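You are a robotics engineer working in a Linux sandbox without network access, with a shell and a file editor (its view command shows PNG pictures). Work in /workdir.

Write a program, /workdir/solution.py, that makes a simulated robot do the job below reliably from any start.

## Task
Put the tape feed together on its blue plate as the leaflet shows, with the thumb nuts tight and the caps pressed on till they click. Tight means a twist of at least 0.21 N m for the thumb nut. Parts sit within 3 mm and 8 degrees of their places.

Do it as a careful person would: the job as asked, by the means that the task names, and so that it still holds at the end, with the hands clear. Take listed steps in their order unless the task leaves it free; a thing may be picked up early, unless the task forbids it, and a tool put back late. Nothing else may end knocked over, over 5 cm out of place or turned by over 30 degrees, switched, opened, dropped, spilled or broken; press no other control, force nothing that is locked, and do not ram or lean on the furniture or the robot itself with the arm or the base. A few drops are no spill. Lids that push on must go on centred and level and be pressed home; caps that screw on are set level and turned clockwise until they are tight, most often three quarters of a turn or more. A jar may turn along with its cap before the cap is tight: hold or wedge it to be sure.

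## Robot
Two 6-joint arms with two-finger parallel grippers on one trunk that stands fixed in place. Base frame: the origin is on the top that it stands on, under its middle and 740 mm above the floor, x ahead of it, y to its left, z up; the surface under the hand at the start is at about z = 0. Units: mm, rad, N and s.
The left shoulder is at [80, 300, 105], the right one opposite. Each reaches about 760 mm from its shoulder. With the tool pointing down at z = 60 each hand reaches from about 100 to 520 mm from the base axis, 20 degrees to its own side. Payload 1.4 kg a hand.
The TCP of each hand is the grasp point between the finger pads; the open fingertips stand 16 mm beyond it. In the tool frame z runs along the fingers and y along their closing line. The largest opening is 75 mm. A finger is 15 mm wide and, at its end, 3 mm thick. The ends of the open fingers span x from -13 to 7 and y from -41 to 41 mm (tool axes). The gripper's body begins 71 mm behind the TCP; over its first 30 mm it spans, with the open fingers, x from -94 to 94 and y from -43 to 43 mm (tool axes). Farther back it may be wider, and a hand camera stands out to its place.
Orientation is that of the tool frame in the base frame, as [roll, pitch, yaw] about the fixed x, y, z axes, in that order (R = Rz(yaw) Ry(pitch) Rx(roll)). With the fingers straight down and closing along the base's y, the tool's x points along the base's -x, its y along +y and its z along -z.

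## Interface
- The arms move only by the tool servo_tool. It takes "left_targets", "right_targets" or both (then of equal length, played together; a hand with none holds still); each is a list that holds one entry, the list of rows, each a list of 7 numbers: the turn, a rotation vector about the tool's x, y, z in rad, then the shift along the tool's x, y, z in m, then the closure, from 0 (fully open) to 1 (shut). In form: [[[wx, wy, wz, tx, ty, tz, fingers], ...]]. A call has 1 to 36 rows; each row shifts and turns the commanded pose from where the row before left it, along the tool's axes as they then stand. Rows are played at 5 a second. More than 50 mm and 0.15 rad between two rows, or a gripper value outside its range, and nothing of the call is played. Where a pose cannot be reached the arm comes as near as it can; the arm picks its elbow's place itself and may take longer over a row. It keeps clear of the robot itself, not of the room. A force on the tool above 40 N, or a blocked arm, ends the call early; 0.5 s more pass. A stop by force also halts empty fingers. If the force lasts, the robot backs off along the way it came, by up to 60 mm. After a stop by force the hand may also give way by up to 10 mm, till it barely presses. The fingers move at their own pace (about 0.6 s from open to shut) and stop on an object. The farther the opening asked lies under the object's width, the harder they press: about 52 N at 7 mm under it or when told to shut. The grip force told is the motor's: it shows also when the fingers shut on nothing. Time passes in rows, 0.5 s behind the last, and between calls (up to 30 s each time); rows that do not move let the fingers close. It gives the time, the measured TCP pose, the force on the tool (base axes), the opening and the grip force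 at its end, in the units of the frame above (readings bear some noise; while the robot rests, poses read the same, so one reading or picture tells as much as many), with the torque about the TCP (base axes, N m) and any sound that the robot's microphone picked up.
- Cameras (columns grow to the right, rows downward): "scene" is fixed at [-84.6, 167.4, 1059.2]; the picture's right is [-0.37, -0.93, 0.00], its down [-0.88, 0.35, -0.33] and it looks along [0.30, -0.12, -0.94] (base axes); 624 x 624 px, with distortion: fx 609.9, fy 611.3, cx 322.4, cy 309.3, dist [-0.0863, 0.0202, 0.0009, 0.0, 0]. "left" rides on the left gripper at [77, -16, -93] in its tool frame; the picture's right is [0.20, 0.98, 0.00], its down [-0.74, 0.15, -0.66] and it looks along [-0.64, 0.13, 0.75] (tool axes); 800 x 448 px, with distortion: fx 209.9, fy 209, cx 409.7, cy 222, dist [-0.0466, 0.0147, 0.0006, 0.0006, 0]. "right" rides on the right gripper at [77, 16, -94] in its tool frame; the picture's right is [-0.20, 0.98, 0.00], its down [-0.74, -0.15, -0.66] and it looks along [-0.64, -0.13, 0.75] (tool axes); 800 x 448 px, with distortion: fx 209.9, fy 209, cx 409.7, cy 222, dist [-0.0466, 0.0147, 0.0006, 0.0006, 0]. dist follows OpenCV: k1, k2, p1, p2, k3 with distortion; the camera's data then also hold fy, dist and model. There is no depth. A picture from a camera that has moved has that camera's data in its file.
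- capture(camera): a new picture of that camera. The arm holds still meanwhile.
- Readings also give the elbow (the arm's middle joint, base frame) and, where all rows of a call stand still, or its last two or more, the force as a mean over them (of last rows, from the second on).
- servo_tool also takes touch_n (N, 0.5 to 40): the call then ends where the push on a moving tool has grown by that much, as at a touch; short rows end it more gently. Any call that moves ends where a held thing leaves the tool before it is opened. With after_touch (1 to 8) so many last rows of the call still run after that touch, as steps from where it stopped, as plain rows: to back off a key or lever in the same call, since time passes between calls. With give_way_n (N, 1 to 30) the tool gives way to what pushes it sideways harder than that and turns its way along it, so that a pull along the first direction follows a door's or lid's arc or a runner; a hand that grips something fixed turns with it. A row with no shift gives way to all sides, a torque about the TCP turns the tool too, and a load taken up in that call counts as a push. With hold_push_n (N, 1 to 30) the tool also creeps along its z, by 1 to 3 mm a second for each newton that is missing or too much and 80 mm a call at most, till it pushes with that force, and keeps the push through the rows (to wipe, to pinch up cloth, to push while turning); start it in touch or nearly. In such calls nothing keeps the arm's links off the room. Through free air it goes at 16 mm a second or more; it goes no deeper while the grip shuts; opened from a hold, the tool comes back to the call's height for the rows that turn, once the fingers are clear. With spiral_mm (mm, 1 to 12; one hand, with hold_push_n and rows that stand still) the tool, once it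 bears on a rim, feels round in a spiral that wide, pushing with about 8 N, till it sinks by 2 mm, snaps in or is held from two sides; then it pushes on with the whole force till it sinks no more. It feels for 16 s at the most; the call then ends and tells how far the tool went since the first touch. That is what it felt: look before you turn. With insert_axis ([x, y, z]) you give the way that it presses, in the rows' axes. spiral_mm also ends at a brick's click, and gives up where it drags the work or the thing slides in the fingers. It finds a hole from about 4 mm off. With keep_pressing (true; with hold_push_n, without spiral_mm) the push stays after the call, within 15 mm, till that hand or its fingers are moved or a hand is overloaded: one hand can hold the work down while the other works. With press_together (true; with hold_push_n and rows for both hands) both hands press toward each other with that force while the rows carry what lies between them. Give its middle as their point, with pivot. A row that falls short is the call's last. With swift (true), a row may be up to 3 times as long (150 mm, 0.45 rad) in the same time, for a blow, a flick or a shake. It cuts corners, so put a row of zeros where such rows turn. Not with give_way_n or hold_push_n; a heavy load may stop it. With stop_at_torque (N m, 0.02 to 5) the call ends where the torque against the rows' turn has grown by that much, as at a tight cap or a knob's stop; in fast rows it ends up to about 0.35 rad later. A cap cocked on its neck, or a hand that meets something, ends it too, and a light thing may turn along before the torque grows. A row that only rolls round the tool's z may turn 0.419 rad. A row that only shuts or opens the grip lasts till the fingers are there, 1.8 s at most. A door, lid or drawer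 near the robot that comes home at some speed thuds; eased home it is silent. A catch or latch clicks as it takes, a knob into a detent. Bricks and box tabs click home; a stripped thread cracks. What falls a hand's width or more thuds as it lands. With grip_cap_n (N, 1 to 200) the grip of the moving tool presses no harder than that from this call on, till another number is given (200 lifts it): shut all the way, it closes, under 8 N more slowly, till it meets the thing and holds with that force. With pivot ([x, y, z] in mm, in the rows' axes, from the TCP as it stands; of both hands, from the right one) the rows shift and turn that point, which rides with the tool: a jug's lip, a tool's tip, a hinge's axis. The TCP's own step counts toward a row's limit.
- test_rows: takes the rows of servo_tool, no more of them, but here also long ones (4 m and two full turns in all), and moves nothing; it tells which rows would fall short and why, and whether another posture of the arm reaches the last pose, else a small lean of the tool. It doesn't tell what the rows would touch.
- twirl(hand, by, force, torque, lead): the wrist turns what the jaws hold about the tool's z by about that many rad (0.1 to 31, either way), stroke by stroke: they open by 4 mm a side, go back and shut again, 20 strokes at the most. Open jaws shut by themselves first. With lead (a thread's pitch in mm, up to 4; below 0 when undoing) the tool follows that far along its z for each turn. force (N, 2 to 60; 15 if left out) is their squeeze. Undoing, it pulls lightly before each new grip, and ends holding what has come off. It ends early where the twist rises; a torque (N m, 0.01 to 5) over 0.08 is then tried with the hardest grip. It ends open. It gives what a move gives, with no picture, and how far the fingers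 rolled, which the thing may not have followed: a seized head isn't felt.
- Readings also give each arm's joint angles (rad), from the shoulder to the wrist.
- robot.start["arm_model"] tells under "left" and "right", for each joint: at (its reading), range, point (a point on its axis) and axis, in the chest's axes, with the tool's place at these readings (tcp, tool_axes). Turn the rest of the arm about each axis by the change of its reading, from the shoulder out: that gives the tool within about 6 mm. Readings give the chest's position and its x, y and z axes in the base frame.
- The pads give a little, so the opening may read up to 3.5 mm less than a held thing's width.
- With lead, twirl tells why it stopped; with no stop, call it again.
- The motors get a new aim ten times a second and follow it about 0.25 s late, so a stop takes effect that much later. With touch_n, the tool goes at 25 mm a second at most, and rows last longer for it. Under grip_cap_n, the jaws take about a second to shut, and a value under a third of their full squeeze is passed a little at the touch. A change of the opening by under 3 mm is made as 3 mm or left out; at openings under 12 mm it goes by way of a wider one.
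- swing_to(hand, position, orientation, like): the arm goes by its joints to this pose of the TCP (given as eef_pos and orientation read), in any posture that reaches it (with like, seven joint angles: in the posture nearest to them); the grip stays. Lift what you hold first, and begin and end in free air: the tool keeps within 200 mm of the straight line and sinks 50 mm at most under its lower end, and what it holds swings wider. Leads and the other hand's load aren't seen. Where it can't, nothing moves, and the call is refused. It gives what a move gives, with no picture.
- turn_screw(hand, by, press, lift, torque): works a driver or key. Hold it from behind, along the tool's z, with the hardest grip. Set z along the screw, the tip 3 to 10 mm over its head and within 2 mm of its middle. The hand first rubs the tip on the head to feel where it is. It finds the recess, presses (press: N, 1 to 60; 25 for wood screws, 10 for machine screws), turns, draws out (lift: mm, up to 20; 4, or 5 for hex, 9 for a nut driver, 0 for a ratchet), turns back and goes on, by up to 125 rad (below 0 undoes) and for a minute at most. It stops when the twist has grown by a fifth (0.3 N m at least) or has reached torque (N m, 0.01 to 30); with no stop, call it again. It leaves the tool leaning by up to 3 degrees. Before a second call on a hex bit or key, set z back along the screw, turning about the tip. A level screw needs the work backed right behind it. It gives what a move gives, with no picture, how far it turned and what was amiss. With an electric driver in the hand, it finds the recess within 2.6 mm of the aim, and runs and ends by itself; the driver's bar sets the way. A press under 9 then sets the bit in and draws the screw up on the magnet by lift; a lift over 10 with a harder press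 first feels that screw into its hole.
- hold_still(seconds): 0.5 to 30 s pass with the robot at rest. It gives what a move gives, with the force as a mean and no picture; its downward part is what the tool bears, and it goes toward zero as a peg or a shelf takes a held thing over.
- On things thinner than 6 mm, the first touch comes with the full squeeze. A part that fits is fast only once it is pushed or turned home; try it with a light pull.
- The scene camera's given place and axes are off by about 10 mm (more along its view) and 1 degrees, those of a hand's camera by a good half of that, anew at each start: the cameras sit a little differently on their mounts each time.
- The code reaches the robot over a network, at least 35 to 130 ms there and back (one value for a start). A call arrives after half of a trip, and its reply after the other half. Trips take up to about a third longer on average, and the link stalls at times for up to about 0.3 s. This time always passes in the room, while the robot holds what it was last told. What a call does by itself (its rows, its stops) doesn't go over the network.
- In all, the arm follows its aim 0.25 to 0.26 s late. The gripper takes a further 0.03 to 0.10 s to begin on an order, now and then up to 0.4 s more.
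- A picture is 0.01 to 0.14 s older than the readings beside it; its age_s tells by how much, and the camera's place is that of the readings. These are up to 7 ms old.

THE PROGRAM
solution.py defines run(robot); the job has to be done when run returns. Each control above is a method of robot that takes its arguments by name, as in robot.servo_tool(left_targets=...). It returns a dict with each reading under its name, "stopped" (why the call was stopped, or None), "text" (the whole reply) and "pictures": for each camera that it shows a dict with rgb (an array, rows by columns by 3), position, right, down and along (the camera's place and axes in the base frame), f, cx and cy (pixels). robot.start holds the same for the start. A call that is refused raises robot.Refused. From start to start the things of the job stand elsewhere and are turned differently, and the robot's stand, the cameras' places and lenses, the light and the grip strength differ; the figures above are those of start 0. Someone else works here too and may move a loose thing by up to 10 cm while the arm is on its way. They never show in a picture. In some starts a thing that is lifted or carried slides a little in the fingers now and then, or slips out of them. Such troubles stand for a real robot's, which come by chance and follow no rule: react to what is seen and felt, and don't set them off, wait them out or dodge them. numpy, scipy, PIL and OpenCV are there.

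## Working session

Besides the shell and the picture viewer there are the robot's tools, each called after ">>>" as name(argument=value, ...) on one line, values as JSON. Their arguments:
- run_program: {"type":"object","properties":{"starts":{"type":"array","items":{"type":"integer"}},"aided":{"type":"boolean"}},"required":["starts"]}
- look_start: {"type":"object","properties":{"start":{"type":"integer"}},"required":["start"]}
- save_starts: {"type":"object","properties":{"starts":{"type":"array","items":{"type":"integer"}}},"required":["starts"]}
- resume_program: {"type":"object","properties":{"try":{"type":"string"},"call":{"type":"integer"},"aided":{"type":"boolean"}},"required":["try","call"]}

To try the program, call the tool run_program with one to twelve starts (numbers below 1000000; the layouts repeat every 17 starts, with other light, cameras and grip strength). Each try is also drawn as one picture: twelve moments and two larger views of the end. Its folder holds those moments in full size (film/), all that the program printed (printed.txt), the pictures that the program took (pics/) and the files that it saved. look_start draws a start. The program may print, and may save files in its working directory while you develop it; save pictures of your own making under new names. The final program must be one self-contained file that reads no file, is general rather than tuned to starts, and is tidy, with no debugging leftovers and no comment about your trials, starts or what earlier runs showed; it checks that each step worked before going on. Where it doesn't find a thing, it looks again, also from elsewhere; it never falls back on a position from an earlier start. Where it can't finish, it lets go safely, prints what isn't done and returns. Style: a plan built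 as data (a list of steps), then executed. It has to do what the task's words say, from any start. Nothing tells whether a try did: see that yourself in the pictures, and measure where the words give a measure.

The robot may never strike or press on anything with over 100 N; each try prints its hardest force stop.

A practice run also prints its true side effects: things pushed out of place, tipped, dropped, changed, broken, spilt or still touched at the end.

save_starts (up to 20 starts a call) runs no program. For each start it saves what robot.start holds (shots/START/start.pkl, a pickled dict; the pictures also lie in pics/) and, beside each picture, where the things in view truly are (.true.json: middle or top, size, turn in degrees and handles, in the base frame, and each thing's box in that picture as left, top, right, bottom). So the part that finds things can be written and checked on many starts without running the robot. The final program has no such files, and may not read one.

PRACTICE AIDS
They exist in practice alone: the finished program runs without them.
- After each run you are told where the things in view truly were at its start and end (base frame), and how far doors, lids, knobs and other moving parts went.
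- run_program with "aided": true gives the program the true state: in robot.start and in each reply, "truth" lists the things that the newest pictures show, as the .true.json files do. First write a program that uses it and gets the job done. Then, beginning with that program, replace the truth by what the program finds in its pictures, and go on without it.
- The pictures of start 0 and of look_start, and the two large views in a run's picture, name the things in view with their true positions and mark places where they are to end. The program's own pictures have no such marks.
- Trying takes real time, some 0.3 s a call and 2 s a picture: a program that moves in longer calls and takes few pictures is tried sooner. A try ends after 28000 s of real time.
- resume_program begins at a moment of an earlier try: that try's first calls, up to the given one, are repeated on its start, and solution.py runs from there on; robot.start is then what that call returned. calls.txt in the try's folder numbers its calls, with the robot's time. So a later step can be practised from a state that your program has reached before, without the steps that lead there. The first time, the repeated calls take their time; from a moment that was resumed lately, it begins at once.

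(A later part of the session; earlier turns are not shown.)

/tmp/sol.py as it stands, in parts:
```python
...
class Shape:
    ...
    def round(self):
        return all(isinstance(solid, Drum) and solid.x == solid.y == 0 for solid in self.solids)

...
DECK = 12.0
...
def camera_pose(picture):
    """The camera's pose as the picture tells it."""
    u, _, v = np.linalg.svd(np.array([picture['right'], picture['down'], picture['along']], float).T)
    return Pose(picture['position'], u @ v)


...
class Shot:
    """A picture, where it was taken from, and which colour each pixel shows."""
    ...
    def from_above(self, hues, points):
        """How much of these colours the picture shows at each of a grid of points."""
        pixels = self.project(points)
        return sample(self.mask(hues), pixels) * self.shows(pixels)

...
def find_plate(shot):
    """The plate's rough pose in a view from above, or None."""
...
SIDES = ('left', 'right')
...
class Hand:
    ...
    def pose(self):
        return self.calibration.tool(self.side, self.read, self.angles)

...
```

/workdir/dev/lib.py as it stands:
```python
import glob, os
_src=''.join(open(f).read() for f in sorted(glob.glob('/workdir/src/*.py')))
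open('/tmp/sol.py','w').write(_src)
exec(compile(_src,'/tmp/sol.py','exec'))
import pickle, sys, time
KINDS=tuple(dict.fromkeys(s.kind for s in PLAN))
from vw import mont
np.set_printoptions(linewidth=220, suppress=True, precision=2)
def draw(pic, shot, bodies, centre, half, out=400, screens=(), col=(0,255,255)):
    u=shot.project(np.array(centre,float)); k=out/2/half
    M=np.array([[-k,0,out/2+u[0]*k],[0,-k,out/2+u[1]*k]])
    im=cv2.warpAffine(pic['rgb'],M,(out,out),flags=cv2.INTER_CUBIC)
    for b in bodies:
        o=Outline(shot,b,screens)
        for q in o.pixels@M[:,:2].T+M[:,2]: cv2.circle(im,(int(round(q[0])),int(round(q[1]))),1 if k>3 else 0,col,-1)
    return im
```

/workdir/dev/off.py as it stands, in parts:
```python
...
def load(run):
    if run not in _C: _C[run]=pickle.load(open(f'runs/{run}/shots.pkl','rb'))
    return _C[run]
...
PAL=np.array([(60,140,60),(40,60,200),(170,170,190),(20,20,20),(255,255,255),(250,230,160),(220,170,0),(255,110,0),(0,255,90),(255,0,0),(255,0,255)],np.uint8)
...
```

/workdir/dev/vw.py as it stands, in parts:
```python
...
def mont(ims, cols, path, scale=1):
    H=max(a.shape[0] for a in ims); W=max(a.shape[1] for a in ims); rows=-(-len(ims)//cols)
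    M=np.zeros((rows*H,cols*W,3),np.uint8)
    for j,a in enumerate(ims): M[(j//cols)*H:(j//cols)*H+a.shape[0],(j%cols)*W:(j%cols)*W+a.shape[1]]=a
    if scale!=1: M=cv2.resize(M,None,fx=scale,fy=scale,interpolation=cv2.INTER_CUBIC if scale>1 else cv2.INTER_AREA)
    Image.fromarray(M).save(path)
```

>>> run_program(starts=[29,60,61,62,63,64,65,66,67,68,69,70])

```text
start 29: the program ran to its end; ended at 1273 s after 893 calls; force stops 0; side effects: none; picture: runs/033_start29/film.png
truly, at the start (base frame, mm): brake washer middle [267.0, 325.0, 4.0], turned 52.0 degrees; reel platter middle [106.0, 107.0, 12.0], turned -61.0 degrees; small tape reel middle [421.0, 168.0, 10.0], turned 4.0 degrees; keeper disc middle [243.0, 225.0, 8.0], turned 149.0 degrees; roller bush middle [600.0, -269.0, 5.0], turned 177.0 degrees; roller bush middle [397.0, -122.0, 5.0], turned -172.0 degrees; drive roller middle [280.0, -210.0, 11.0], turned 20.0 degrees; roller bridge middle [423.0, 25.0, 5.0], turned -179.0 degrees; guide roller middle [469.0, -284.0, 12.0], turned -36.0 degrees; guide roller middle [379.0, -336.0, 12.0], turned -117.0 degrees; tape guide middle [250.0, -401.0, 20.0], turned 60.0 degrees; thumb nut middle [206.0, -207.0, 8.0], turned -151.0 degrees; thumb nut middle [140.0, 306.0, 8.0], turned 85.0 degrees; post cap middle [352.0, -149.0, 8.0], turned -70.0 degrees; post cap middle [309.0, -338.0, 8.0], turned -103.0 degrees; window lid middle [415.0, 478.0, 24.0], turned -90.0 degrees
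truly, at the end (base frame, mm): reel platter middle [330.0, 100.0, 31.0], turned -22.0 degrees; small tape reel middle [330.0, 100.0, 32.0], turned -28.0 degrees; keeper disc middle [330.0, 101.0, 51.0], turned 135.0 degrees; drive roller middle [287.0, -46.0, 33.0], turned 0.0 degrees; roller bridge middle [316.0, -45.0, 50.0], turned 90.0 degrees; guide roller middle [267.0, 38.0, 32.0], turned -51.0 degrees; thumb nut middle [288.0, -46.0, 62.0], turned -136.0 degrees; post cap middle [267.0, 38.0, 53.0], turned 9.0 degrees; purple sample box middle [185.0, -575.0, 9.0], turned 0.0 degrees; long partition middle [179.0, 485.0, 17.0], turned -90.0 degrees; long partition middle [216.0, 483.0, 22.0], turned -93.0 degrees; short partition middle [247.0, 485.0, 17.0], turned -90.0 degrees; white mailer left inner wall middle [60.0, -601.0, 2.0], turned to 0.0 degrees (shut 90.0, open 0.0); teal sample box middle [270.0, -590.0, 9.0], turned 0.0 degrees; white mailer left wall top middle [60.0, -635.0, 2.0], turned to 0.0 degrees (shut 90.0, open 0.0); white mailer left back ear middle [147.0, -680.0, 2.0], turned to 0.0 degrees (shut 90.0, open 0.0)
truly, parts that move: white mailer left inner wall turns from 90 (shut) to 0 (open) degrees: 0 at the start, 0 to 0 on the way, 0 at the end; white mailer left wall top turns from 90 (shut) to 0 (open) degrees: 0 at the start, 0 to 0 on the way, 0 at the end; white mailer left back ear turns from 90 (shut) to 0 (open) degrees: 0 at the start, 0 to 0 on the way, 0 at the end
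bridge on the axles: the bridge is not where it was seen before
thumb nut on the near axle: the fingers met something on their way down to the thumb nut
The tape feed is put together.

start 60: the program ran to its end; ended at 1137 s after 783 calls; force stops 0; side effects: none; picture: runs/033_start60/film.png
truly, at the start (base frame, mm): brake washer middle [232.0, 31.0, 4.0], turned 136.0 degrees; reel platter middle [132.0, 76.0, 12.0], turned 15.0 degrees; small tape reel middle [328.0, 271.0, 10.0], turned 118.0 degrees; keeper disc middle [474.0, 284.0, 8.0], turned -136.0 degrees; roller bush middle [558.0, -252.0, 5.0], turned 154.0 degrees; roller bush middle [221.0, -110.0, 5.0], turned 71.0 degrees; drive roller middle [166.0, -250.0, 11.0], turned -112.0 degrees; pinch roller middle [442.0, -195.0, 11.0], turned 89.0 degrees; roller bridge middle [498.0, 116.0, 5.0], turned -7.0 degrees; guide roller middle [174.0, -40.0, 12.0], turned -23.0 degrees; guide roller middle [449.0, -275.0, 12.0], turned 56.0 degrees; tape guide middle [455.0, -139.0, 20.0], turned 82.0 degrees; thumb nut middle [230.0, 313.0, 8.0], turned 138.0 degrees; thumb nut middle [370.0, -191.0, 8.0], turned 74.0 degrees; thumb nut middle [340.0, -263.0, 8.0], turned -44.0 degrees; post cap middle [143.0, -166.0, 8.0], turned 8.0 degrees
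truly, at the end (base frame, mm): reel platter middle [380.0, 99.0, 31.0], turned 54.0 degrees; small tape reel middle [379.0, 100.0, 32.0], turned 92.0 degrees; keeper disc middle [379.0, 100.0, 51.0], turned -166.0 degrees; drive roller middle [338.0, -45.0, 33.0], turned -109.0 degrees; pinch roller middle [392.0, -47.0, 33.0], turned 65.0 degrees; roller bridge middle [366.0, -46.0, 50.0], turned 90.0 degrees; guide roller middle [317.0, 38.0, 32.0], turned 3.0 degrees; guide roller middle [410.0, 8.0, 32.0], turned 101.0 degrees; tape guide middle [364.0, -96.0, 32.0], turned 88.0 degrees; thumb nut middle [380.0, 100.0, 66.0], turned 67.0 degrees; thumb nut middle [338.0, -46.0, 62.0], turned 77.0 degrees; thumb nut middle [392.0, -46.0, 62.0], turned -33.0 degrees; post cap middle [317.0, 38.0, 53.0], turned 34.0 degrees; post cap middle [410.0, 8.0, 53.0], turned 109.0 degrees; white mailer left inner wall middle [110.0, -601.0, 2.0], turned to 0.0 degrees (shut 90.0, open 0.0); long partition middle [229.0, 485.0, 17.0], turned -90.0 degrees
truly, parts that move: white mailer left inner wall turns from 90 (shut) to 0 (open) degrees: 0 at the start, 0 to 0 on the way, 0 at the end
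The tape feed is put together.

start 61: the program ran to its end; ended at 1324 s after 902 calls; force stops 0; side effects: none; picture: runs/033_start61/film.png
truly, at the start (base frame, mm): brake washer middle [218.0, 172.0, 4.0], turned 10.0 degrees; reel platter middle [315.0, 200.0, 12.0], turned -107.0 degrees; small tape reel middle [172.0, 96.0, 10.0], turned 177.0 degrees; keeper disc middle [466.0, 282.0, 8.0], turned 127.0 degrees; roller bush middle [286.0, -323.0, 5.0], turned 32.0 degrees; roller bush middle [520.0, -329.0, 5.0], turned -122.0 degrees; drive roller middle [288.0, -183.0, 11.0], turned 23.0 degrees; pinch roller middle [491.0, 7.0, 11.0], turned 104.0 degrees; roller bridge middle [513.0, -243.0, 5.0], turned -104.0 degrees; guide roller middle [184.0, 14.0, 12.0], turned -121.0 degrees; guide roller middle [501.0, -149.0, 12.0], turned -1.0 degrees; tape guide middle [637.0, -195.0, 20.0], turned 84.0 degrees; thumb nut middle [261.0, 324.0, 8.0], turned -94.0 degrees; thumb nut middle [481.0, 168.0, 8.0], turned 17.0 degrees; thumb nut middle [362.0, -206.0, 8.0], turned -100.0 degrees; post cap middle [381.0, -295.0, 8.0], turned 77.0 degrees
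truly, at the end (base frame, mm): reel platter middle [380.0, 100.0, 31.0], turned -119.0 degrees; small tape reel middle [380.0, 100.0, 32.0], turned -154.0 degrees; keeper disc middle [380.0, 101.0, 51.0], turned 97.0 degrees; drive roller middle [337.0, -46.0, 33.0], turned -9.0 degrees; pinch roller middle [393.0, -46.0, 33.0], turned 107.0 degrees; roller bridge middle [365.0, -47.0, 50.0], turned -90.0 degrees; guide roller middle [317.0, 38.0, 32.0], turned -100.0 degrees; guide roller middle [410.0, 8.0, 32.0], turned 21.0 degrees; tape guide middle [365.0, -96.0, 32.0], turned 90.0 degrees; thumb nut middle [380.0, 100.0, 66.0], turned -154.0 degrees; thumb nut middle [338.0, -46.0, 62.0], turned -33.0 degrees; thumb nut middle [392.0, -46.0, 62.0], turned -103.0 degrees; post cap middle [317.0, 38.0, 53.0], turned 129.0 degrees; post cap middle [410.0, 8.0, 53.0], turned 1.0 degrees; white mailer left inner wall middle [110.0, -601.0, 2.0], turned to 0.0 degrees (shut 90.0, open 0.0); purple sample box middle [235.0, -575.0, 9.0], turned 0.0 degrees
truly, parts that move: white mailer left inner wall turns from 90 (shut) to 0 (open) degrees: 0 at the start, 0 to 0 on the way, 0 at the end
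The tape feed is put together.

start 62: the program ran to its end; ended at 1151 s after 804 calls; force stops 0; side effects: none; picture: runs/033_start62/film.png
truly, at the start (base frame, mm): brake washer middle [236.0, 4.0, 4.0], turned 152.0 degrees; reel platter middle [186.0, -140.0, 12.0], turned -168.0 degrees; small tape reel middle [481.0, -43.0, 10.0], turned 96.0 degrees; keeper disc middle [240.0, 187.0, 8.0], turned 151.0 degrees; roller bush middle [345.0, -525.0, 5.0], turned -137.0 degrees; roller bush middle [362.0, -430.0, 5.0], turned 60.0 degrees; drive roller middle [570.0, -485.0, 11.0], turned 171.0 degrees; pinch roller middle [269.0, -429.0, 11.0], turned -47.0 degrees; roller bridge middle [428.0, -512.0, 5.0], turned -176.0 degrees; guide roller middle [457.0, -203.0, 12.0], turned 76.0 degrees; guide roller middle [191.0, -260.0, 12.0], turned 17.0 degrees; tape guide middle [602.0, -351.0, 20.0], turned 148.0 degrees; thumb nut middle [290.0, -267.0, 8.0], turned 2.0 degrees; thumb nut middle [359.0, -268.0, 8.0], turned 1.0 degrees; thumb nut middle [199.0, -435.0, 8.0], turned 26.0 degrees; post cap middle [337.0, -331.0, 8.0], turned -13.0 degrees
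truly, at the end (base frame, mm): reel platter middle [380.0, 0.0, 31.0], turned -178.0 degrees; small tape reel middle [380.0, 1.0, 32.0], turned 122.0 degrees; keeper disc middle [381.0, 0.0, 51.0], turned 139.0 degrees; drive roller middle [337.0, -146.0, 33.0], turned -139.0 degrees; pinch roller middle [392.0, -147.0, 33.0], turned 42.0 degrees; roller bridge middle [364.0, -147.0, 50.0], turned -90.0 degrees; guide roller middle [410.0, -92.0, 32.0], turned 107.0 degrees; guide roller middle [317.0, -62.0, 32.0], turned 74.0 degrees; tape guide middle [366.0, -195.0, 32.0], turned 90.0 degrees; thumb nut middle [380.0, 0.0, 66.0], turned 2.0 degrees; thumb nut middle [338.0, -146.0, 62.0], turned 5.0 degrees; thumb nut middle [392.0, -146.0, 62.0], turned 75.0 degrees; post cap middle [410.0, -92.0, 53.0], turned -7.0 degrees; post cap middle [317.0, -62.0, 53.0], turned 179.0 degrees; purple sample box middle [235.0, -675.0, 9.0], turned 0.0 degrees; white mailer left inner wall middle [110.0, -701.0, 2.0], turned to 0.0 degrees (shut 90.0, open 0.0)
truly, parts that move: white mailer left inner wall turns from 90 (shut) to 0 (open) degrees: 0 at the start, 0 to 0 on the way, 0 at the end
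The tape feed is put together.

start 63: the program ran to its end; ended at 1239 s after 882 calls; force stops 0; side effects: none; picture: runs/033_start63/film.png
truly, at the start (base frame, mm): brake washer middle [267.0, 325.0, 4.0], turned 52.0 degrees; reel platter middle [106.0, 107.0, 12.0], turned -61.0 degrees; small tape reel middle [421.0, 168.0, 10.0], turned 4.0 degrees; keeper disc middle [243.0, 225.0, 8.0], turned 149.0 degrees; roller bush middle [600.0, -269.0, 5.0], turned 177.0 degrees; roller bush middle [397.0, -122.0, 5.0], turned -172.0 degrees; drive roller middle [280.0, -210.0, 11.0], turned 20.0 degrees; pinch roller middle [162.0, -82.0, 11.0], turned 159.0 degrees; roller bridge middle [423.0, 25.0, 5.0], turned -179.0 degrees; guide roller middle [469.0, -284.0, 12.0], turned -36.0 degrees; guide roller middle [379.0, -336.0, 12.0], turned -117.0 degrees; tape guide middle [250.0, -401.0, 20.0], turned 60.0 degrees; thumb nut middle [206.0, -207.0, 8.0], turned -151.0 degrees; thumb nut middle [140.0, 306.0, 8.0], turned 85.0 degrees; thumb nut middle [194.0, 43.0, 8.0], turned -59.0 degrees; post cap middle [352.0, -149.0, 8.0], turned -70.0 degrees
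truly, at the end (base frame, mm): reel platter middle [329.0, 100.0, 31.0], turned -20.0 degrees; small tape reel middle [329.0, 101.0, 32.0], turned -28.0 degrees; keeper disc middle [330.0, 100.0, 51.0], turned 135.0 degrees; drive roller middle [287.0, -46.0, 33.0], turned 0.0 degrees; pinch roller middle [342.0, -47.0, 33.0], turned 136.0 degrees; roller bridge middle [315.0, -47.0, 50.0], turned 90.0 degrees; guide roller middle [359.0, 8.0, 32.0], turned 8.0 degrees; guide roller middle [267.0, 38.0, 32.0], turned -51.0 degrees; tape guide middle [315.0, -96.0, 32.0], turned 89.0 degrees; thumb nut middle [342.0, -46.0, 62.0], turned -161.0 degrees; thumb nut middle [288.0, -46.0, 62.0], turned -88.0 degrees; thumb nut middle [330.0, 100.0, 66.0], turned -44.0 degrees; post cap middle [267.0, 38.0, 53.0], turned 23.0 degrees; post cap middle [360.0, 8.0, 53.0], turned -49.0 degrees; purple sample box middle [185.0, -575.0, 9.0], turned 0.0 degrees; long partition middle [179.0, 485.0, 17.0], turned -90.0 degrees
bridge on the axles: the bridge is not where it was seen before
The tape feed is put together.

start 64: the program ran to its end; ended at 1189 s after 854 calls; force stops 0; side effects: none; picture: runs/033_start64/film.png
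truly, at the start (base frame, mm): brake washer middle [235.0, -10.0, 4.0], turned -100.0 degrees; reel platter middle [113.0, 96.0, 12.0], turned 32.0 degrees; small tape reel middle [487.0, 154.0, 10.0], turned -83.0 degrees; keeper disc middle [453.0, 244.0, 8.0], turned -97.0 degrees; roller bush middle [494.0, -45.0, 5.0], turned 166.0 degrees; roller bush middle [222.0, -99.0, 5.0], turned -125.0 degrees; drive roller middle [401.0, -281.0, 11.0], turned 60.0 degrees; pinch roller middle [545.0, -328.0, 11.0], turned -118.0 degrees; roller bridge middle [102.0, -157.0, 5.0], turned 62.0 degrees; guide roller middle [202.0, 159.0, 12.0], turned 1.0 degrees; guide roller middle [471.0, -174.0, 12.0], turned -57.0 degrees; tape guide middle [226.0, -275.0, 20.0], turned -68.0 degrees; thumb nut middle [212.0, 87.0, 8.0], turned -132.0 degrees; thumb nut middle [512.0, 75.0, 8.0], turned 150.0 degrees; thumb nut middle [208.0, -177.0, 8.0], turned -58.0 degrees; post cap middle [481.0, -318.0, 8.0], turned 64.0 degrees
truly, at the end (base frame, mm): reel platter middle [379.0, 100.0, 31.0], turned 73.0 degrees; small tape reel middle [380.0, 101.0, 32.0], turned -97.0 degrees; keeper disc middle [380.0, 99.0, 51.0], turned -119.0 degrees; roller bush middle [337.0, -46.0, 17.0], turned 163.0 degrees; drive roller middle [338.0, -47.0, 33.0], turned 54.0 degrees; pinch roller middle [392.0, -46.0, 33.0], turned -77.0 degrees; roller bridge middle [365.0, -46.0, 50.0], turned 90.0 degrees; guide roller middle [410.0, 8.0, 32.0], turned -33.0 degrees; guide roller middle [317.0, 38.0, 32.0], turned -21.0 degrees; tape guide middle [364.0, -97.0, 32.0], turned 90.0 degrees; thumb nut middle [380.0, 100.0, 66.0], turned -149.0 degrees; thumb nut middle [338.0, -46.0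, 62.0], turned 67.0 degrees; thumb nut middle [392.0, -46.0, 62.0], turned -77.0 degrees; post cap middle [317.0, 38.0, 53.0], turned 121.0 degrees; post cap middle [410.0, 8.0, 53.0], turned 86.0 degrees; purple sample box middle [235.0, -575.0, 9.0], turned 0.0 degrees
The tape feed is put together.

start 65: the program ran to its end; ended at 1122 s after 808 calls; force stops 0; side effects: none; picture: runs/033_start65/film.png
truly, at the start (base frame, mm): brake washer middle [179.0, 49.0, 4.0], turned -68.0 degrees; reel platter middle [371.0, 77.0, 12.0], turned 44.0 degrees; small tape reel middle [470.0, -189.0, 10.0], turned -136.0 degrees; keeper disc middle [540.0, 109.0, 8.0], turned -17.0 degrees; roller bush middle [538.0, -523.0, 5.0], turned 42.0 degrees; roller bush middle [249.0, -458.0, 5.0], turned 97.0 degrees; drive roller middle [189.0, -415.0, 11.0], turned -3.0 degrees; pinch roller middle [356.0, -456.0, 11.0], turned -105.0 degrees; roller bridge middle [229.0, -156.0, 5.0], turned -24.0 degrees; guide roller middle [491.0, -351.0, 12.0], turned -26.0 degrees; guide roller middle [359.0, -360.0, 12.0], turned -141.0 degrees; tape guide middle [455.0, -422.0, 20.0], turned 6.0 degrees; thumb nut middle [495.0, -23.0, 8.0], turned -102.0 degrees; thumb nut middle [230.0, -24.0, 8.0], turned -126.0 degrees; thumb nut middle [130.0, -160.0, 8.0], turned -123.0 degrees; post cap middle [238.0, -311.0, 8.0], turned -98.0 degrees
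truly, at the end (base frame, mm): reel platter middle [380.0, -100.0, 31.0], turned 25.0 degrees; small tape reel middle [381.0, -100.0, 32.0], turned -119.0 degrees; keeper disc middle [381.0, -100.0, 51.0], turned -47.0 degrees; drive roller middle [337.0, -246.0, 33.0], turned 34.0 degrees; pinch roller middle [391.0, -245.0, 33.0], turned -82.0 degrees; roller bridge middle [366.0, -245.0, 50.0], turned -90.0 degrees; guide roller middle [316.0, -162.0, 32.0], turned 10.0 degrees; guide roller middle [410.0, -192.0, 32.0], turned -20.0 degrees; tape guide middle [365.0, -296.0, 32.0], turned -90.0 degrees; thumb nut middle [338.0, -246.0, 62.0], turned -128.0 degrees; thumb nut middle [380.0, -100.0, 66.0], turned -175.0 degrees; thumb nut middle [392.0, -246.0, 62.0], turned 177.0 degrees; post cap middle [410.0, -192.0, 53.0], turned -78.0 degrees; post cap middle [317.0, -162.0, 53.0], turned 154.0 degrees; purple sample box middle [235.0, -775.0, 9.0], turned 0.0 degrees; white mailer left inner wall middle [110.0, -801.0, 2.0], turned to 0.0 degrees (shut 90.0, open 0.0)
truly, parts that move: white mailer left inner wall turns from 90 (shut) to 0 (open) degrees: 0 at the start, 0 to 0 on the way, 0 at the end
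The tape feed is put together.

start 66: the program ran to its end; ended at 1217 s after 828 calls; force stops 0; side effects: none; picture: runs/033_start66/film.png
truly, at the start (base frame, mm): brake washer middle [117.0, 187.0, 4.0], turned -117.0 degrees; reel platter middle [283.0, 248.0, 12.0], turned 12.0 degrees; small tape reel middle [492.0, 140.0, 10.0], turned -86.0 degrees; keeper disc middle [451.0, 235.0, 8.0], turned -101.0 degrees; roller bush middle [455.0, -359.0, 5.0], turned -123.0 degrees; roller bush middle [233.0, -167.0, 5.0], turned 5.0 degrees; drive roller middle [237.0, -265.0, 11.0], turned -81.0 degrees; pinch roller middle [436.0, -246.0, 11.0], turned -174.0 degrees; roller bridge middle [197.0, -368.0, 5.0], turned -10.0 degrees; guide roller middle [486.0, 70.0, 12.0], turned -150.0 degrees; guide roller middle [485.0, -126.0, 12.0], turned -126.0 degrees; tape guide middle [116.0, -46.0, 20.0], turned -41.0 degrees; thumb nut middle [178.0, 93.0, 8.0], turned 12.0 degrees; thumb nut middle [235.0, -59.0, 8.0], turned 83.0 degrees; thumb nut middle [306.0, -183.0, 8.0], turned 157.0 degrees; post cap middle [432.0, -305.0, 8.0], turned 36.0 degrees
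truly, at the end (base frame, mm): reel platter middle [379.0, 100.0, 31.0], turned -7.0 degrees; small tape reel middle [379.0, 100.0, 32.0], turned -113.0 degrees; keeper disc middle [379.0, 100.0, 51.0], turned -124.0 degrees; drive roller middle [337.0, -46.0, 33.0], turned -80.0 degrees; pinch roller middle [392.0, -46.0, 33.0], turned -159.0 degrees; roller bridge middle [366.0, -45.0, 50.0], turned 90.0 degrees; guide roller middle [317.0, 38.0, 32.0], turned -152.0 degrees; guide roller middle [410.0, 9.0, 32.0], turned -107.0 degrees; tape guide middle [365.0, -96.0, 32.0], turned -90.0 degrees; thumb nut middle [338.0, -46.0, 62.0], turned -70.0 degrees; thumb nut middle [380.0, 100.0, 66.0], turned 95.0 degrees; thumb nut middle [392.0, -46.0, 62.0], turned 151.0 degrees; post cap middle [317.0, 38.0, 53.0], turned 91.0 degrees; post cap middle [410.0, 8.0, 53.0], turned 112.0 degrees; purple sample box middle [235.0, -575.0, 9.0], turned 0.0 degrees; white mailer left inner wall middle [110.0, -601.0, 2.0], turned to 0.0 degrees (shut 90.0, open 0.0)
truly, parts that move: white mailer left inner wall turns from 90 (shut) to 0 (open) degrees: 0 at the start, 0 to 0 on the way, 0 at the end
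The tape feed is put together.

start 67: the program ran to its end; ended at 1200 s after 843 calls; force stops 0; side effects: none; picture: runs/033_start67/film.png
truly, at the start (base frame, mm): brake washer middle [183.0, -111.0, 4.0], turned -69.0 degrees; reel platter middle [256.0, 200.0, 12.0], turned -23.0 degrees; small tape reel middle [475.0, -46.0, 10.0], turned -162.0 degrees; keeper disc middle [514.0, 192.0, 8.0], turned -94.0 degrees; roller bush middle [479.0, -305.0, 5.0], turned -129.0 degrees; roller bush middle [456.0, -116.0, 5.0], turned 71.0 degrees; drive roller middle [223.0, -21.0, 11.0], turned -120.0 degrees; pinch roller middle [347.0, -384.0, 11.0], turned -11.0 degrees; roller bridge middle [193.0, -260.0, 5.0], turned 155.0 degrees; guide roller middle [505.0, -129.0, 12.0], turned 16.0 degrees; guide roller middle [375.0, -286.0, 12.0], turned 176.0 degrees; thumb nut middle [279.0, 78.0, 8.0], turned 7.0 degrees; thumb nut middle [202.0, 50.0, 8.0], turned 177.0 degrees; thumb nut middle [126.0, 49.0, 8.0], turned 60.0 degrees; post cap middle [482.0, -261.0, 8.0], turned -165.0 degrees; post cap middle [432.0, -308.0, 8.0], turned 51.0 degrees
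truly, at the end (base frame, mm): reel platter middle [380.0, 0.0, 31.0], turned -41.0 degrees; small tape reel middle [380.0, 0.0, 32.0], turned -134.0 degrees; keeper disc middle [380.0, 1.0, 51.0], turned -124.0 degrees; drive roller middle [337.0, -146.0, 33.0], turned 178.0 degrees; pinch roller middle [393.0, -146.0, 33.0], turned 49.0 degrees; roller bridge middle [366.0, -146.0, 50.0], turned 90.0 degrees; guide roller middle [317.0, -62.0, 32.0], turned 69.0 degrees; guide roller middle [410.0, -92.0, 32.0], turned -140.0 degrees; tape guide middle [366.0, -196.0, 32.0], turned 92.0 degrees; thumb nut middle [338.0, -146.0, 62.0], turned -59.0 degrees; thumb nut middle [392.0, -146.0, 62.0], turned 113.0 degrees; thumb nut middle [380.0, 0.0, 66.0], turned -70.0 degrees; post cap middle [317.0, -62.0, 53.0], turned -126.0 degrees; post cap middle [410.0, -92.0, 53.0], turned 83.0 degrees; purple sample box middle [235.0, -675.0, 9.0], turned 0.0 degrees; white mailer left inner wall middle [110.0, -701.0, 2.0], turned to 0.0 degrees (shut 90.0, open 0.0)
truly, parts that move: white mailer left inner wall turns from 90 (shut) to 0 (open) degrees: 0 at the start, 0 to 0 on the way, 0 at the end
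tape guide on the pins: the fingers met something on their way down to the tape guide
tape guide on the pins: the hand was stopped on its way
The tape feed is put together.

start 68: the program ran to its end; ended at 0 s after 0 calls; force stops 0; side effects: none; picture: runs/033_start68/film.png
truly, at the start (base frame, mm): brake washer middle [114.0, 108.0, 4.0], turned 109.0 degrees; reel platter middle [285.0, 305.0, 12.0], turned 174.0 degrees; small tape reel middle [453.0, 189.0, 10.0], turned 50.0 degrees; keeper disc middle [464.0, 294.0, 8.0], turned -148.0 degrees; roller bush middle [260.0, -160.0, 5.0], turned 135.0 degrees; roller bush middle [111.0, 37.0, 5.0], turned -130.0 degrees; drive roller middle [477.0, -39.0, 11.0], turned -42.0 degrees; pinch roller middle [417.0, -405.0, 11.0], turned -48.0 degrees; roller bridge middle [239.0, -259.0, 5.0], turned -94.0 degrees; guide roller middle [214.0, 27.0, 12.0], turned 155.0 degrees; guide roller middle [425.0, -146.0, 12.0], turned 112.0 degrees; tape guide middle [495.0, -343.0, 20.0], turned -175.0 degrees; thumb nut middle [340.0, -162.0, 8.0], turned 16.0 degrees; thumb nut middle [479.0, -277.0, 8.0], turned -10.0 degrees; thumb nut middle [191.0, -109.0, 8.0], turned 74.0 degrees; post cap middle [215.0, -201.0, 8.0], turned -176.0 degrees
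truly, at the end (base frame, mm): brake washer middle [114.0, 108.0, 4.0], turned 109.0 degrees; reel platter middle [285.0, 305.0, 12.0], turned 174.0 degrees; small tape reel middle [453.0, 189.0, 10.0], turned 50.0 degrees; keeper disc middle [464.0, 294.0, 8.0], turned -148.0 degrees; roller bush middle [260.0, -160.0, 5.0], turned 135.0 degrees; roller bush middle [111.0, 37.0, 5.0], turned -130.0 degrees; drive roller middle [477.0, -39.0, 11.0], turned -42.0 degrees; pinch roller middle [417.0, -405.0, 11.0], turned -48.0 degrees; roller bridge middle [239.0, -259.0, 5.0], turned -94.0 degrees; guide roller middle [214.0, 27.0, 12.0], turned 155.0 degrees; guide roller middle [425.0, -146.0, 12.0], turned 112.0 degrees; tape guide middle [495.0, -343.0, 20.0], turned -175.0 degrees; thumb nut middle [340.0, -162.0, 8.0], turned 16.0 degrees; thumb nut middle [479.0, -277.0, 8.0], turned -10.0 degrees; thumb nut middle [191.0, -109.0, 8.0], turned 74.0 degrees; post cap middle [215.0, -201.0, 8.0], turned -176.0 degrees
Stopped: the blue plate is not in sight. Not done: bush on the far axle; bush on the near axle; brake washer on the spindle; platter on the spindle; pinch roller on the far axle; drive roller on the near axle; guide roller on the far guide post; guide roller on the near guide post; reel on the platter; bridge on the axles; keeper on the spindle; tape guide on the pins; cap on the far guide post; cap on the near guide post; thumb nut on the spindle; thumb nut on the far axle; thumb nut on the near axle.

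start 69: the program ran to its end; ended at 1159 s after 823 calls; force stops 0; side effects: none; picture: runs/033_start69/film.png
truly, at the start (base frame, mm): brake washer middle [212.0, 48.0, 4.0], turned 107.0 degrees; reel platter middle [175.0, 294.0, 12.0], turned 14.0 degrees; small tape reel middle [481.0, 192.0, 10.0], turned -105.0 degrees; keeper disc middle [389.0, 337.0, 8.0], turned 126.0 degrees; roller bush middle [292.0, -199.0, 5.0], turned 5.0 degrees; roller bush middle [357.0, -321.0, 5.0], turned 95.0 degrees; drive roller middle [489.0, -126.0, 11.0], turned 115.0 degrees; pinch roller middle [221.0, -284.0, 11.0], turned -52.0 degrees; roller bridge middle [540.0, -316.0, 5.0], turned -130.0 degrees; guide roller middle [118.0, 36.0, 12.0], turned -12.0 degrees; guide roller middle [437.0, -205.0, 12.0], turned -166.0 degrees; tape guide middle [238.0, -102.0, 20.0], turned 52.0 degrees; thumb nut middle [280.0, 359.0, 8.0], turned -15.0 degrees; thumb nut middle [142.0, -87.0, 8.0], turned -178.0 degrees; thumb nut middle [155.0, -176.0, 8.0], turned -5.0 degrees; post cap middle [113.0, -38.0, 8.0], turned 72.0 degrees
truly, at the end (base frame, mm): reel platter middle [380.0, 150.0, 31.0], turned -41.0 degrees; small tape reel middle [381.0, 150.0, 32.0], turned -116.0 degrees; keeper disc middle [380.0, 151.0, 51.0], turned 93.0 degrees; drive roller middle [337.0, 4.0, 33.0], turned 110.0 degrees; pinch roller middle [391.0, 3.0, 33.0], turned 16.0 degrees; roller bridge middle [364.0, 4.0, 50.0], turned -89.0 degrees; guide roller middle [410.0, 58.0, 32.0], turned 117.0 degrees; guide roller middle [317.0, 88.0, 32.0], turned -124.0 degrees; tape guide middle [365.0, -46.0, 32.0], turned 90.0 degrees; thumb nut middle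 [380.0, 150.0, 66.0], turned -80.0 degrees; thumb nut middle [392.0, 4.0, 62.0], turned -67.0 degrees; thumb nut middle [338.0, 4.0, 62.0], turned 9.0 degrees; post cap middle [410.0, 58.0, 53.0], turned 121.0 degrees; post cap middle [317.0, 88.0, 53.0], turned 2.0 degrees; long partition middle [229.0, 535.0, 17.0], turned -90.0 degrees; long partition middle [263.0, 535.0, 17.0], turned -90.0 degrees
truly, parts that move: white mailer left inner wall turns from 90 (shut) to 0 (open) degrees: 0 at the start, 0 to 0 on the way, 0 at the end
The tape feed is put together.

start 70: the program ran to its end; ended at 0 s after 0 calls; force stops 0; side effects: none; picture: runs/033_start70/film.png
truly, at the start (base frame, mm): brake washer middle [439.0, 169.0, 4.0], turned 73.0 degrees; reel platter middle [353.0, 130.0, 12.0], turned 9.0 degrees; small tape reel middle [472.0, 95.0, 10.0], turned -8.0 degrees; keeper disc middle [178.0, 56.0, 8.0], turned -41.0 degrees; roller bush middle [261.0, -172.0, 5.0], turned 165.0 degrees; roller bush middle [478.0, -259.0, 5.0], turned 17.0 degrees; drive roller middle [404.0, -323.0, 11.0], turned 88.0 degrees; pinch roller middle [397.0, -408.0, 11.0], turned -5.0 degrees; roller bridge middle [109.0, -130.0, 5.0], turned -127.0 degrees; guide roller middle [480.0, -169.0, 12.0], turned 54.0 degrees; guide roller middle [480.0, -49.0, 12.0], turned -50.0 degrees; tape guide middle [164.0, -244.0, 20.0], turned -101.0 degrees; thumb nut middle [172.0, -25.0, 8.0], turned -82.0 degrees; thumb nut middle [231.0, -109.0, 8.0], turned -49.0 degrees; thumb nut middle [123.0, 145.0, 8.0], turned 141.0 degrees; post cap middle [315.0, -322.0, 8.0], turned -149.0 degrees
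truly, at the end (base frame, mm): brake washer middle [439.0, 169.0, 4.0], turned 73.0 degrees; reel platter middle [353.0, 130.0, 12.0], turned 9.0 degrees; small tape reel middle [472.0, 95.0, 10.0], turned -8.0 degrees; keeper disc middle [178.0, 56.0, 8.0], turned -41.0 degrees; roller bush middle [261.0, -172.0, 5.0], turned 165.0 degrees; roller bush middle [478.0, -259.0, 5.0], turned 17.0 degrees; drive roller middle [404.0, -323.0, 11.0], turned 88.0 degrees; pinch roller middle [397.0, -408.0, 11.0], turned -5.0 degrees; roller bridge middle [109.0, -130.0, 5.0], turned -127.0 degrees; guide roller middle [480.0, -169.0, 12.0], turned 54.0 degrees; guide roller middle [480.0, -49.0, 12.0], turned -50.0 degrees; tape guide middle [164.0, -244.0, 20.0], turned -101.0 degrees; thumb nut middle [172.0, -25.0, 8.0], turned -82.0 degrees; thumb nut middle [231.0, -109.0, 8.0], turned -49.0 degrees; thumb nut middle [123.0, 145.0, 8.0], turned 141.0 degrees; post cap middle [315.0, -322.0, 8.0], turned -149.0 degrees
Stopped: the blue plate is not in sight. Not done: bush on the far axle; bush on the near axle; brake washer on the spindle; platter on the spindle; pinch roller on the far axle; drive roller on the near axle; guide roller on the far guide post; guide roller on the near guide post; reel on the platter; bridge on the axles; keeper on the spindle; tape guide on the pins; cap on the far guide post; cap on the near guide post; thumb nut on the spindle; thumb nut on the far axle; thumb nut on the near axle.
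```

>>> save_starts(starts=[67,68,70,100,101,102,103,104,105,106,107,108,109,110,111,112,113,114,115,116])

```text
shots/67: start.pkl, pics/000_scene.true.json, pics/000_right.true.json, pics/000_left.true.json
shots/68: start.pkl, pics/000_scene.true.json, pics/000_right.true.json, pics/000_left.true.json
shots/70: start.pkl, pics/000_scene.true.json, pics/000_right.true.json, pics/000_left.true.json
shots/100: start.pkl, pics/000_scene.true.json, pics/000_right.true.json, pics/000_left.true.json
shots/101: start.pkl, pics/000_scene.true.json, pics/000_right.true.json, pics/000_left.true.json
shots/102: start.pkl, pics/000_scene.true.json, pics/000_right.true.json, pics/000_left.true.json
shots/103: start.pkl, pics/000_scene.true.json, pics/000_right.true.json, pics/000_left.true.json
shots/104: start.pkl, pics/000_scene.true.json, pics/000_right.true.json, pics/000_left.true.json
shots/105: start.pkl, pics/000_scene.true.json, pics/000_right.true.json, pics/000_left.true.json
shots/106: start.pkl, pics/000_scene.true.json, pics/000_right.true.json, pics/000_left.true.json
shots/107: start.pkl, pics/000_scene.true.json, pics/000_right.true.json, pics/000_left.true.json
shots/108: start.pkl, pics/000_scene.true.json, pics/000_right.true.json, pics/000_left.true.json
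shots/109: start.pkl, pics/000_scene.true.json, pics/000_right.true.json, pics/000_left.true.json
shots/110: start.pkl, pics/000_scene.true.json, pics/000_right.true.json, pics/000_left.true.json
shots/111: start.pkl, pics/000_scene.true.json, pics/000_right.true.json, pics/000_left.true.json
shots/112: start.pkl, pics/000_scene.true.json, pics/000_right.true.json, pics/000_left.true.json
shots/113: start.pkl, pics/000_scene.true.json, pics/000_right.true.json, pics/000_left.true.json
shots/114: start.pkl, pics/000_scene.true.json, pics/000_right.true.json, pics/000_left.true.json
shots/115: start.pkl, pics/000_scene.true.json, pics/000_right.true.json, pics/000_left.true.json
shots/116: start.pkl, pics/000_scene.true.json, pics/000_right.true.json, pics/000_left.true.json
```

```bash
cd /workdir; cat > dev/t45.py <<'EOF'
from off import *
ims=[]
for k in sys.argv[1:]:
    st=pickle.load(open(f'shots/{k}/start.pkl','rb')); pic=st['pictures']['scene']; s=Shot(pic,camera_pose(pic))
    ims+=[pic['rgb'],PAL[s.hues]]
    print(k,[find_plate(Shot(p,camera_pose(p))) is not None for p in st['pictures'].values()])
mont(ims,2 if len(ims)<5 else 4,'v/a.png')
EOF
python dev/t45.py 68 70
```

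```text
68 [False, False, False]
70 [False, False, False]
```

View /workdir/v/a.png

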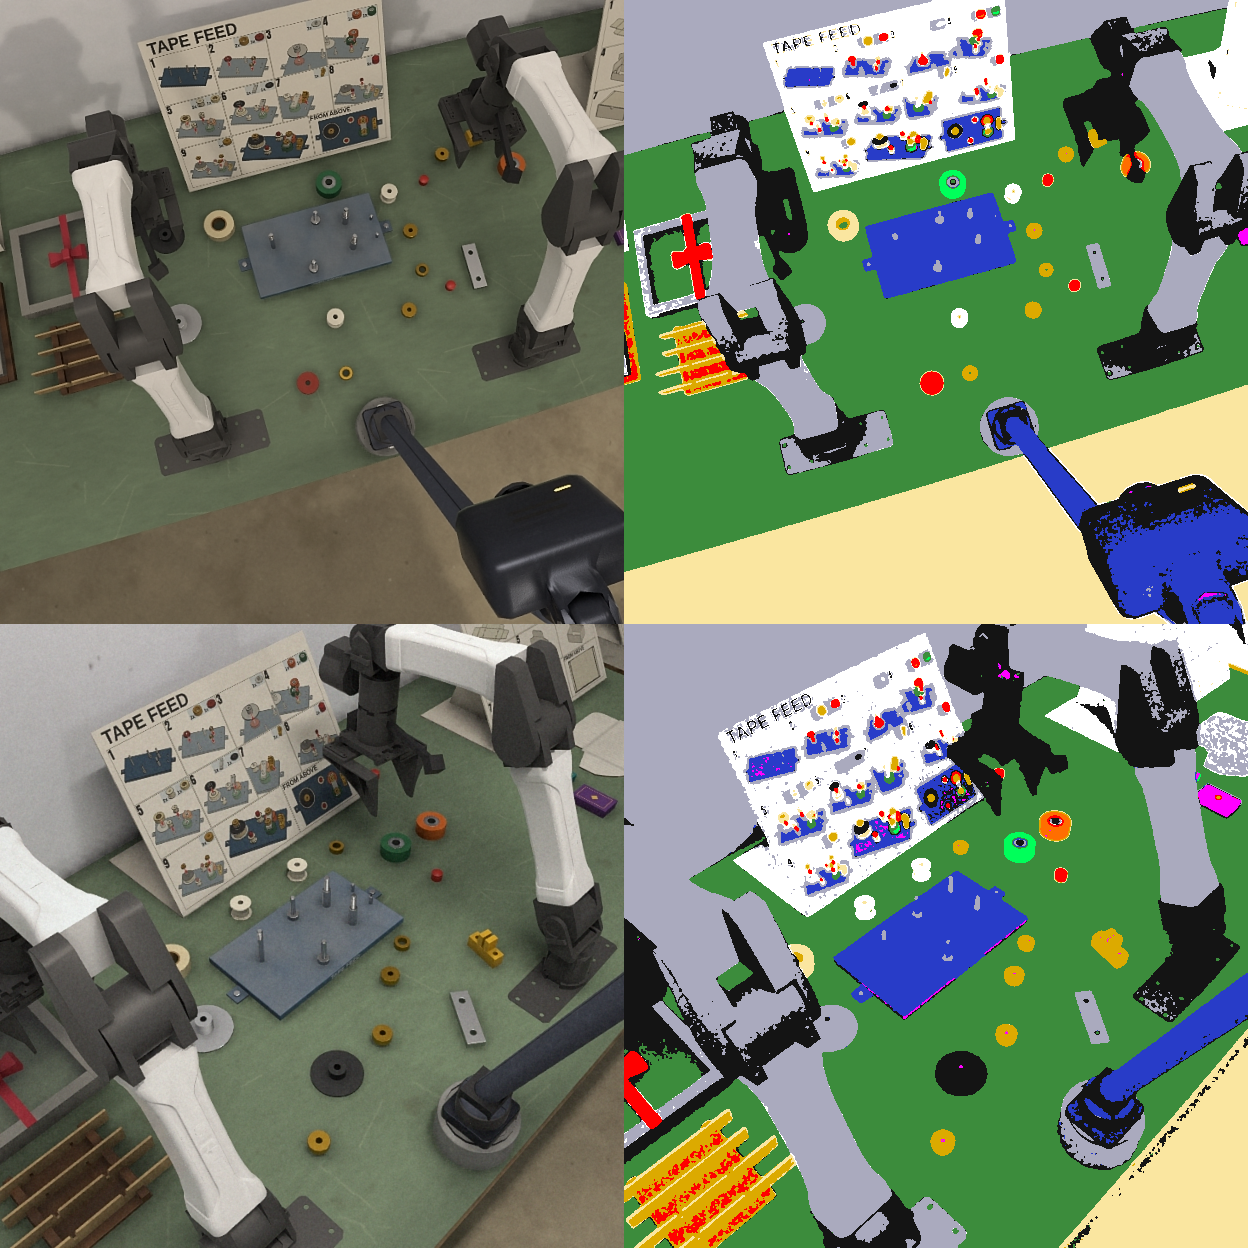

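```bash
cd /workdir && cat > dev/t46.py <<'EOF'
from off import *
from multiprocessing import Pool
LAY=pickle.load(open('dev/layouts.pkl','rb'))
def sizes(shot,close,op):
    x, y = np.meshgrid(np.arange(0.0, 700, 2), np.arange(-600.0, 600, 2))
    grid = np.stack([x, y, np.full_like(x, DECK)], -1)
    blue = (cv2.blur(shot.from_above('blue', grid), (5, 5)) > 0.5).astype(np.uint8)
    if close: blue = cv2.morphologyEx(blue, cv2.MORPH_CLOSE, np.ones((close, close), np.uint8))
    blue = cv2.morphologyEx(blue, cv2.MORPH_OPEN, np.ones((op, op), np.uint8))
    count, labels = cv2.connectedComponents(blue); f=[]
    for label in range(1, count):
        middle, (a, b), angle = cv2.minAreaRect(grid[labels == label][:, :2].astype(np.float32))
        f.append((abs(min(a, b) - 150) + abs(max(a, b) - 260),min(a,b),max(a,b)))
    f.sort(); return ('%3.0fx%3.0f'%f[0][1:] if f else '   -   ')+(' (%3.0f)'%f[1][0] if len(f)>1 else '      ')
def one(k):
    st=pickle.load(open(f'shots/{k}/start.pkl','rb')); S=[Shot(st['pictures'][c],camera_pose(st['pictures'][c])) for c in ('scene',*SIDES)]
    return '%3d cam %s old %s new %s | %s %s'%(k,S[0].pose.p.round(),sizes(S[0],0,7),sizes(S[0],9,17),sizes(S[1],9,17),sizes(S[2],9,17))
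if __name__=='__main__':
    with Pool(2) as p:
        for r in p.imap(one,sorted(int(d) for d in os.listdir('shots') if int(d)>=int(sys.argv[1]))): print(r)
EOF
python dev/t46.py 52
```

```text
 52 cam [  74.  -72. 1162.] old 152x278 (276) new 152x262 (314) | 122x234 (143) 122x130 (292)
 53 cam [-244.  385.  884.] old 152x286 (186) new 152x260 (276) |  80x 84       126x228 (220)
 54 cam [  98.  109. 1066.] old 152x274 (272) new 152x262 (310) |  94x178 (290) 120x161 (294)
 55 cam [  36.  -44. 1130.] old 151x288 (274) new 148x262 (306) |  46x 76 (298)  56x106 (278)
 56 cam [  56.  -22. 1062.] old 154x302 (274) new 154x266 (310) |  86x231 ( 94)  71x129 (228)
 57 cam [ 115.  -52. 1082.] old 151x298 (278) new 151x261 (314) |  96x130 (258) 116x188 (278)
 58 cam [ -70. -113. 1021.] old 154x296 (258) new 155x263 (298) | 121x235 (117)  76x155 (254)
 59 cam [ -45.   87. 1065.] old 152x276 (266) new 152x262 (306) | 129x183 (234)  88x126 (215)
 67 cam [ 103.   78. 1025.] old 152x286 (278) new 152x262 (320) |  64x 84 (272) 120x228 (314)
 68 cam [ -27.  125. 1086.] old 154x308 (260) new 154x266 (298) |  94x156 (272)  92x140 (296)
 70 cam [-191.  461.  863.] old 156x304 (132) new 156x266 (208) |  70x 72       100x204 (216)
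100 cam [ -22.  129. 1036.] old 150x300 (266) new 152x262 (306) | 106x190 (176)  99x207 (208)
101 cam [ -72.  178. 1331.] old 152x288 (270) new 152x260 (314) |  64x 80 (286) 116x224 (292)
102 cam [-160.   68. 1050.] old 154x290 (254) new 154x264 (294) |  94x172 (274)  96x140 (292)
103 cam [  76. -131. 1155.] old 154x278 (276) new 154x264 (310) | 125x235 (143) 110x120 (296)
104 cam [-294.  457.  786.] old 163x300 (196) new 162x272 (226) |  78x 94       116x226 (226)
105 cam [ -86.   64. 1020.] old 155x292 (258) new 155x265 (296) |  82x152 (284) 120x175 (268)
106 cam [-100.   72. 1087.] old 152x288 (262) new 152x264 (302) |  48x 52 (328)  50x 92 (278)
107 cam [  88.   17. 1068.] old 153x280 (272) new 153x266 (312) | 118x188 (262)  69x133 (212)
108 cam [ 122.  -17. 1083.] old 152x280 (274) new 152x266 (310) |  82x124 (276) 106x184 (280)
109 cam [  46.  -79. 1063.] old 153x288 (272) new 152x262 (304) | 120x220 (248)  77x156 (242)
110 cam [  95.   13. 1102.] old 152x300 (274) new 150x262 (312) | 131x197 (230)  78x106 (280)
111 cam [  97.  -43. 1087.] old 152x274 (276) new 152x260 (312) | 113x200 (115) 102x128 (206)
112 cam [  32.   75. 1041.] old 152x274 (268) new 152x260 (308) | 109x190 (133)  80x124 (260)
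113 cam [ -16.   69. 1066.] old 150x284 (268) new 151x259 (310) |  68x 82 (272) 134x154 (262)
114 cam [ -160. -1099.   660.] old 156x246 (271) new 156x224 (256) |  68x167 (202) 112x130 (292)
115 cam [ -63.  -28. 1057.] old 150x272 (268) new 150x259 (304) | 101x193 (206) 126x188 (286)
116 cam [   4.  -12. 1126.] old 154x282 (264) new 154x266 (290) |    -          154x258 (246)
```

```bash
cd /workdir && python dev/t45.py 114 104; for k in 12 29 46 114 2 53 70 104; do python -c "
import json;d=json.load(open('shots/$k/pics/000_scene.json'));print($k,d['position'],d['f'])"; done; for r in runs/033_start63 runs/031_start36 runs/027_start19; do python -c "
import json;d=json.load(open('$r/pics/000_scene.json'));print('$r',d['position'],d['f'])"; done
```

```text
114 [True, False, False]
104 [False, True, False]
12 [64.3, 63.4, 1056.0] 608.0
29 [18.8, -823.3, 520.7] 544.5
46 [-41.3, -6.8, 1027.2] 583.7
114 [-159.9, -1099.0, 660.0] 759.2
2 [-356.3, 497.2, 676.9] 664.0
53 [-244.0, 384.6, 884.3] 772.3
70 [-191.3, 461.3, 863.0] 772.7
104 [-294.3, 457.4, 785.6] 744.8
runs/033_start63 [52.6, 14.6, 1057.2] 586.1
runs/031_start36 [-115.7, 422.2, 935.7] 742.1
runs/027_start19 [-66.5, -434.1, 1428.4] 750.5
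```

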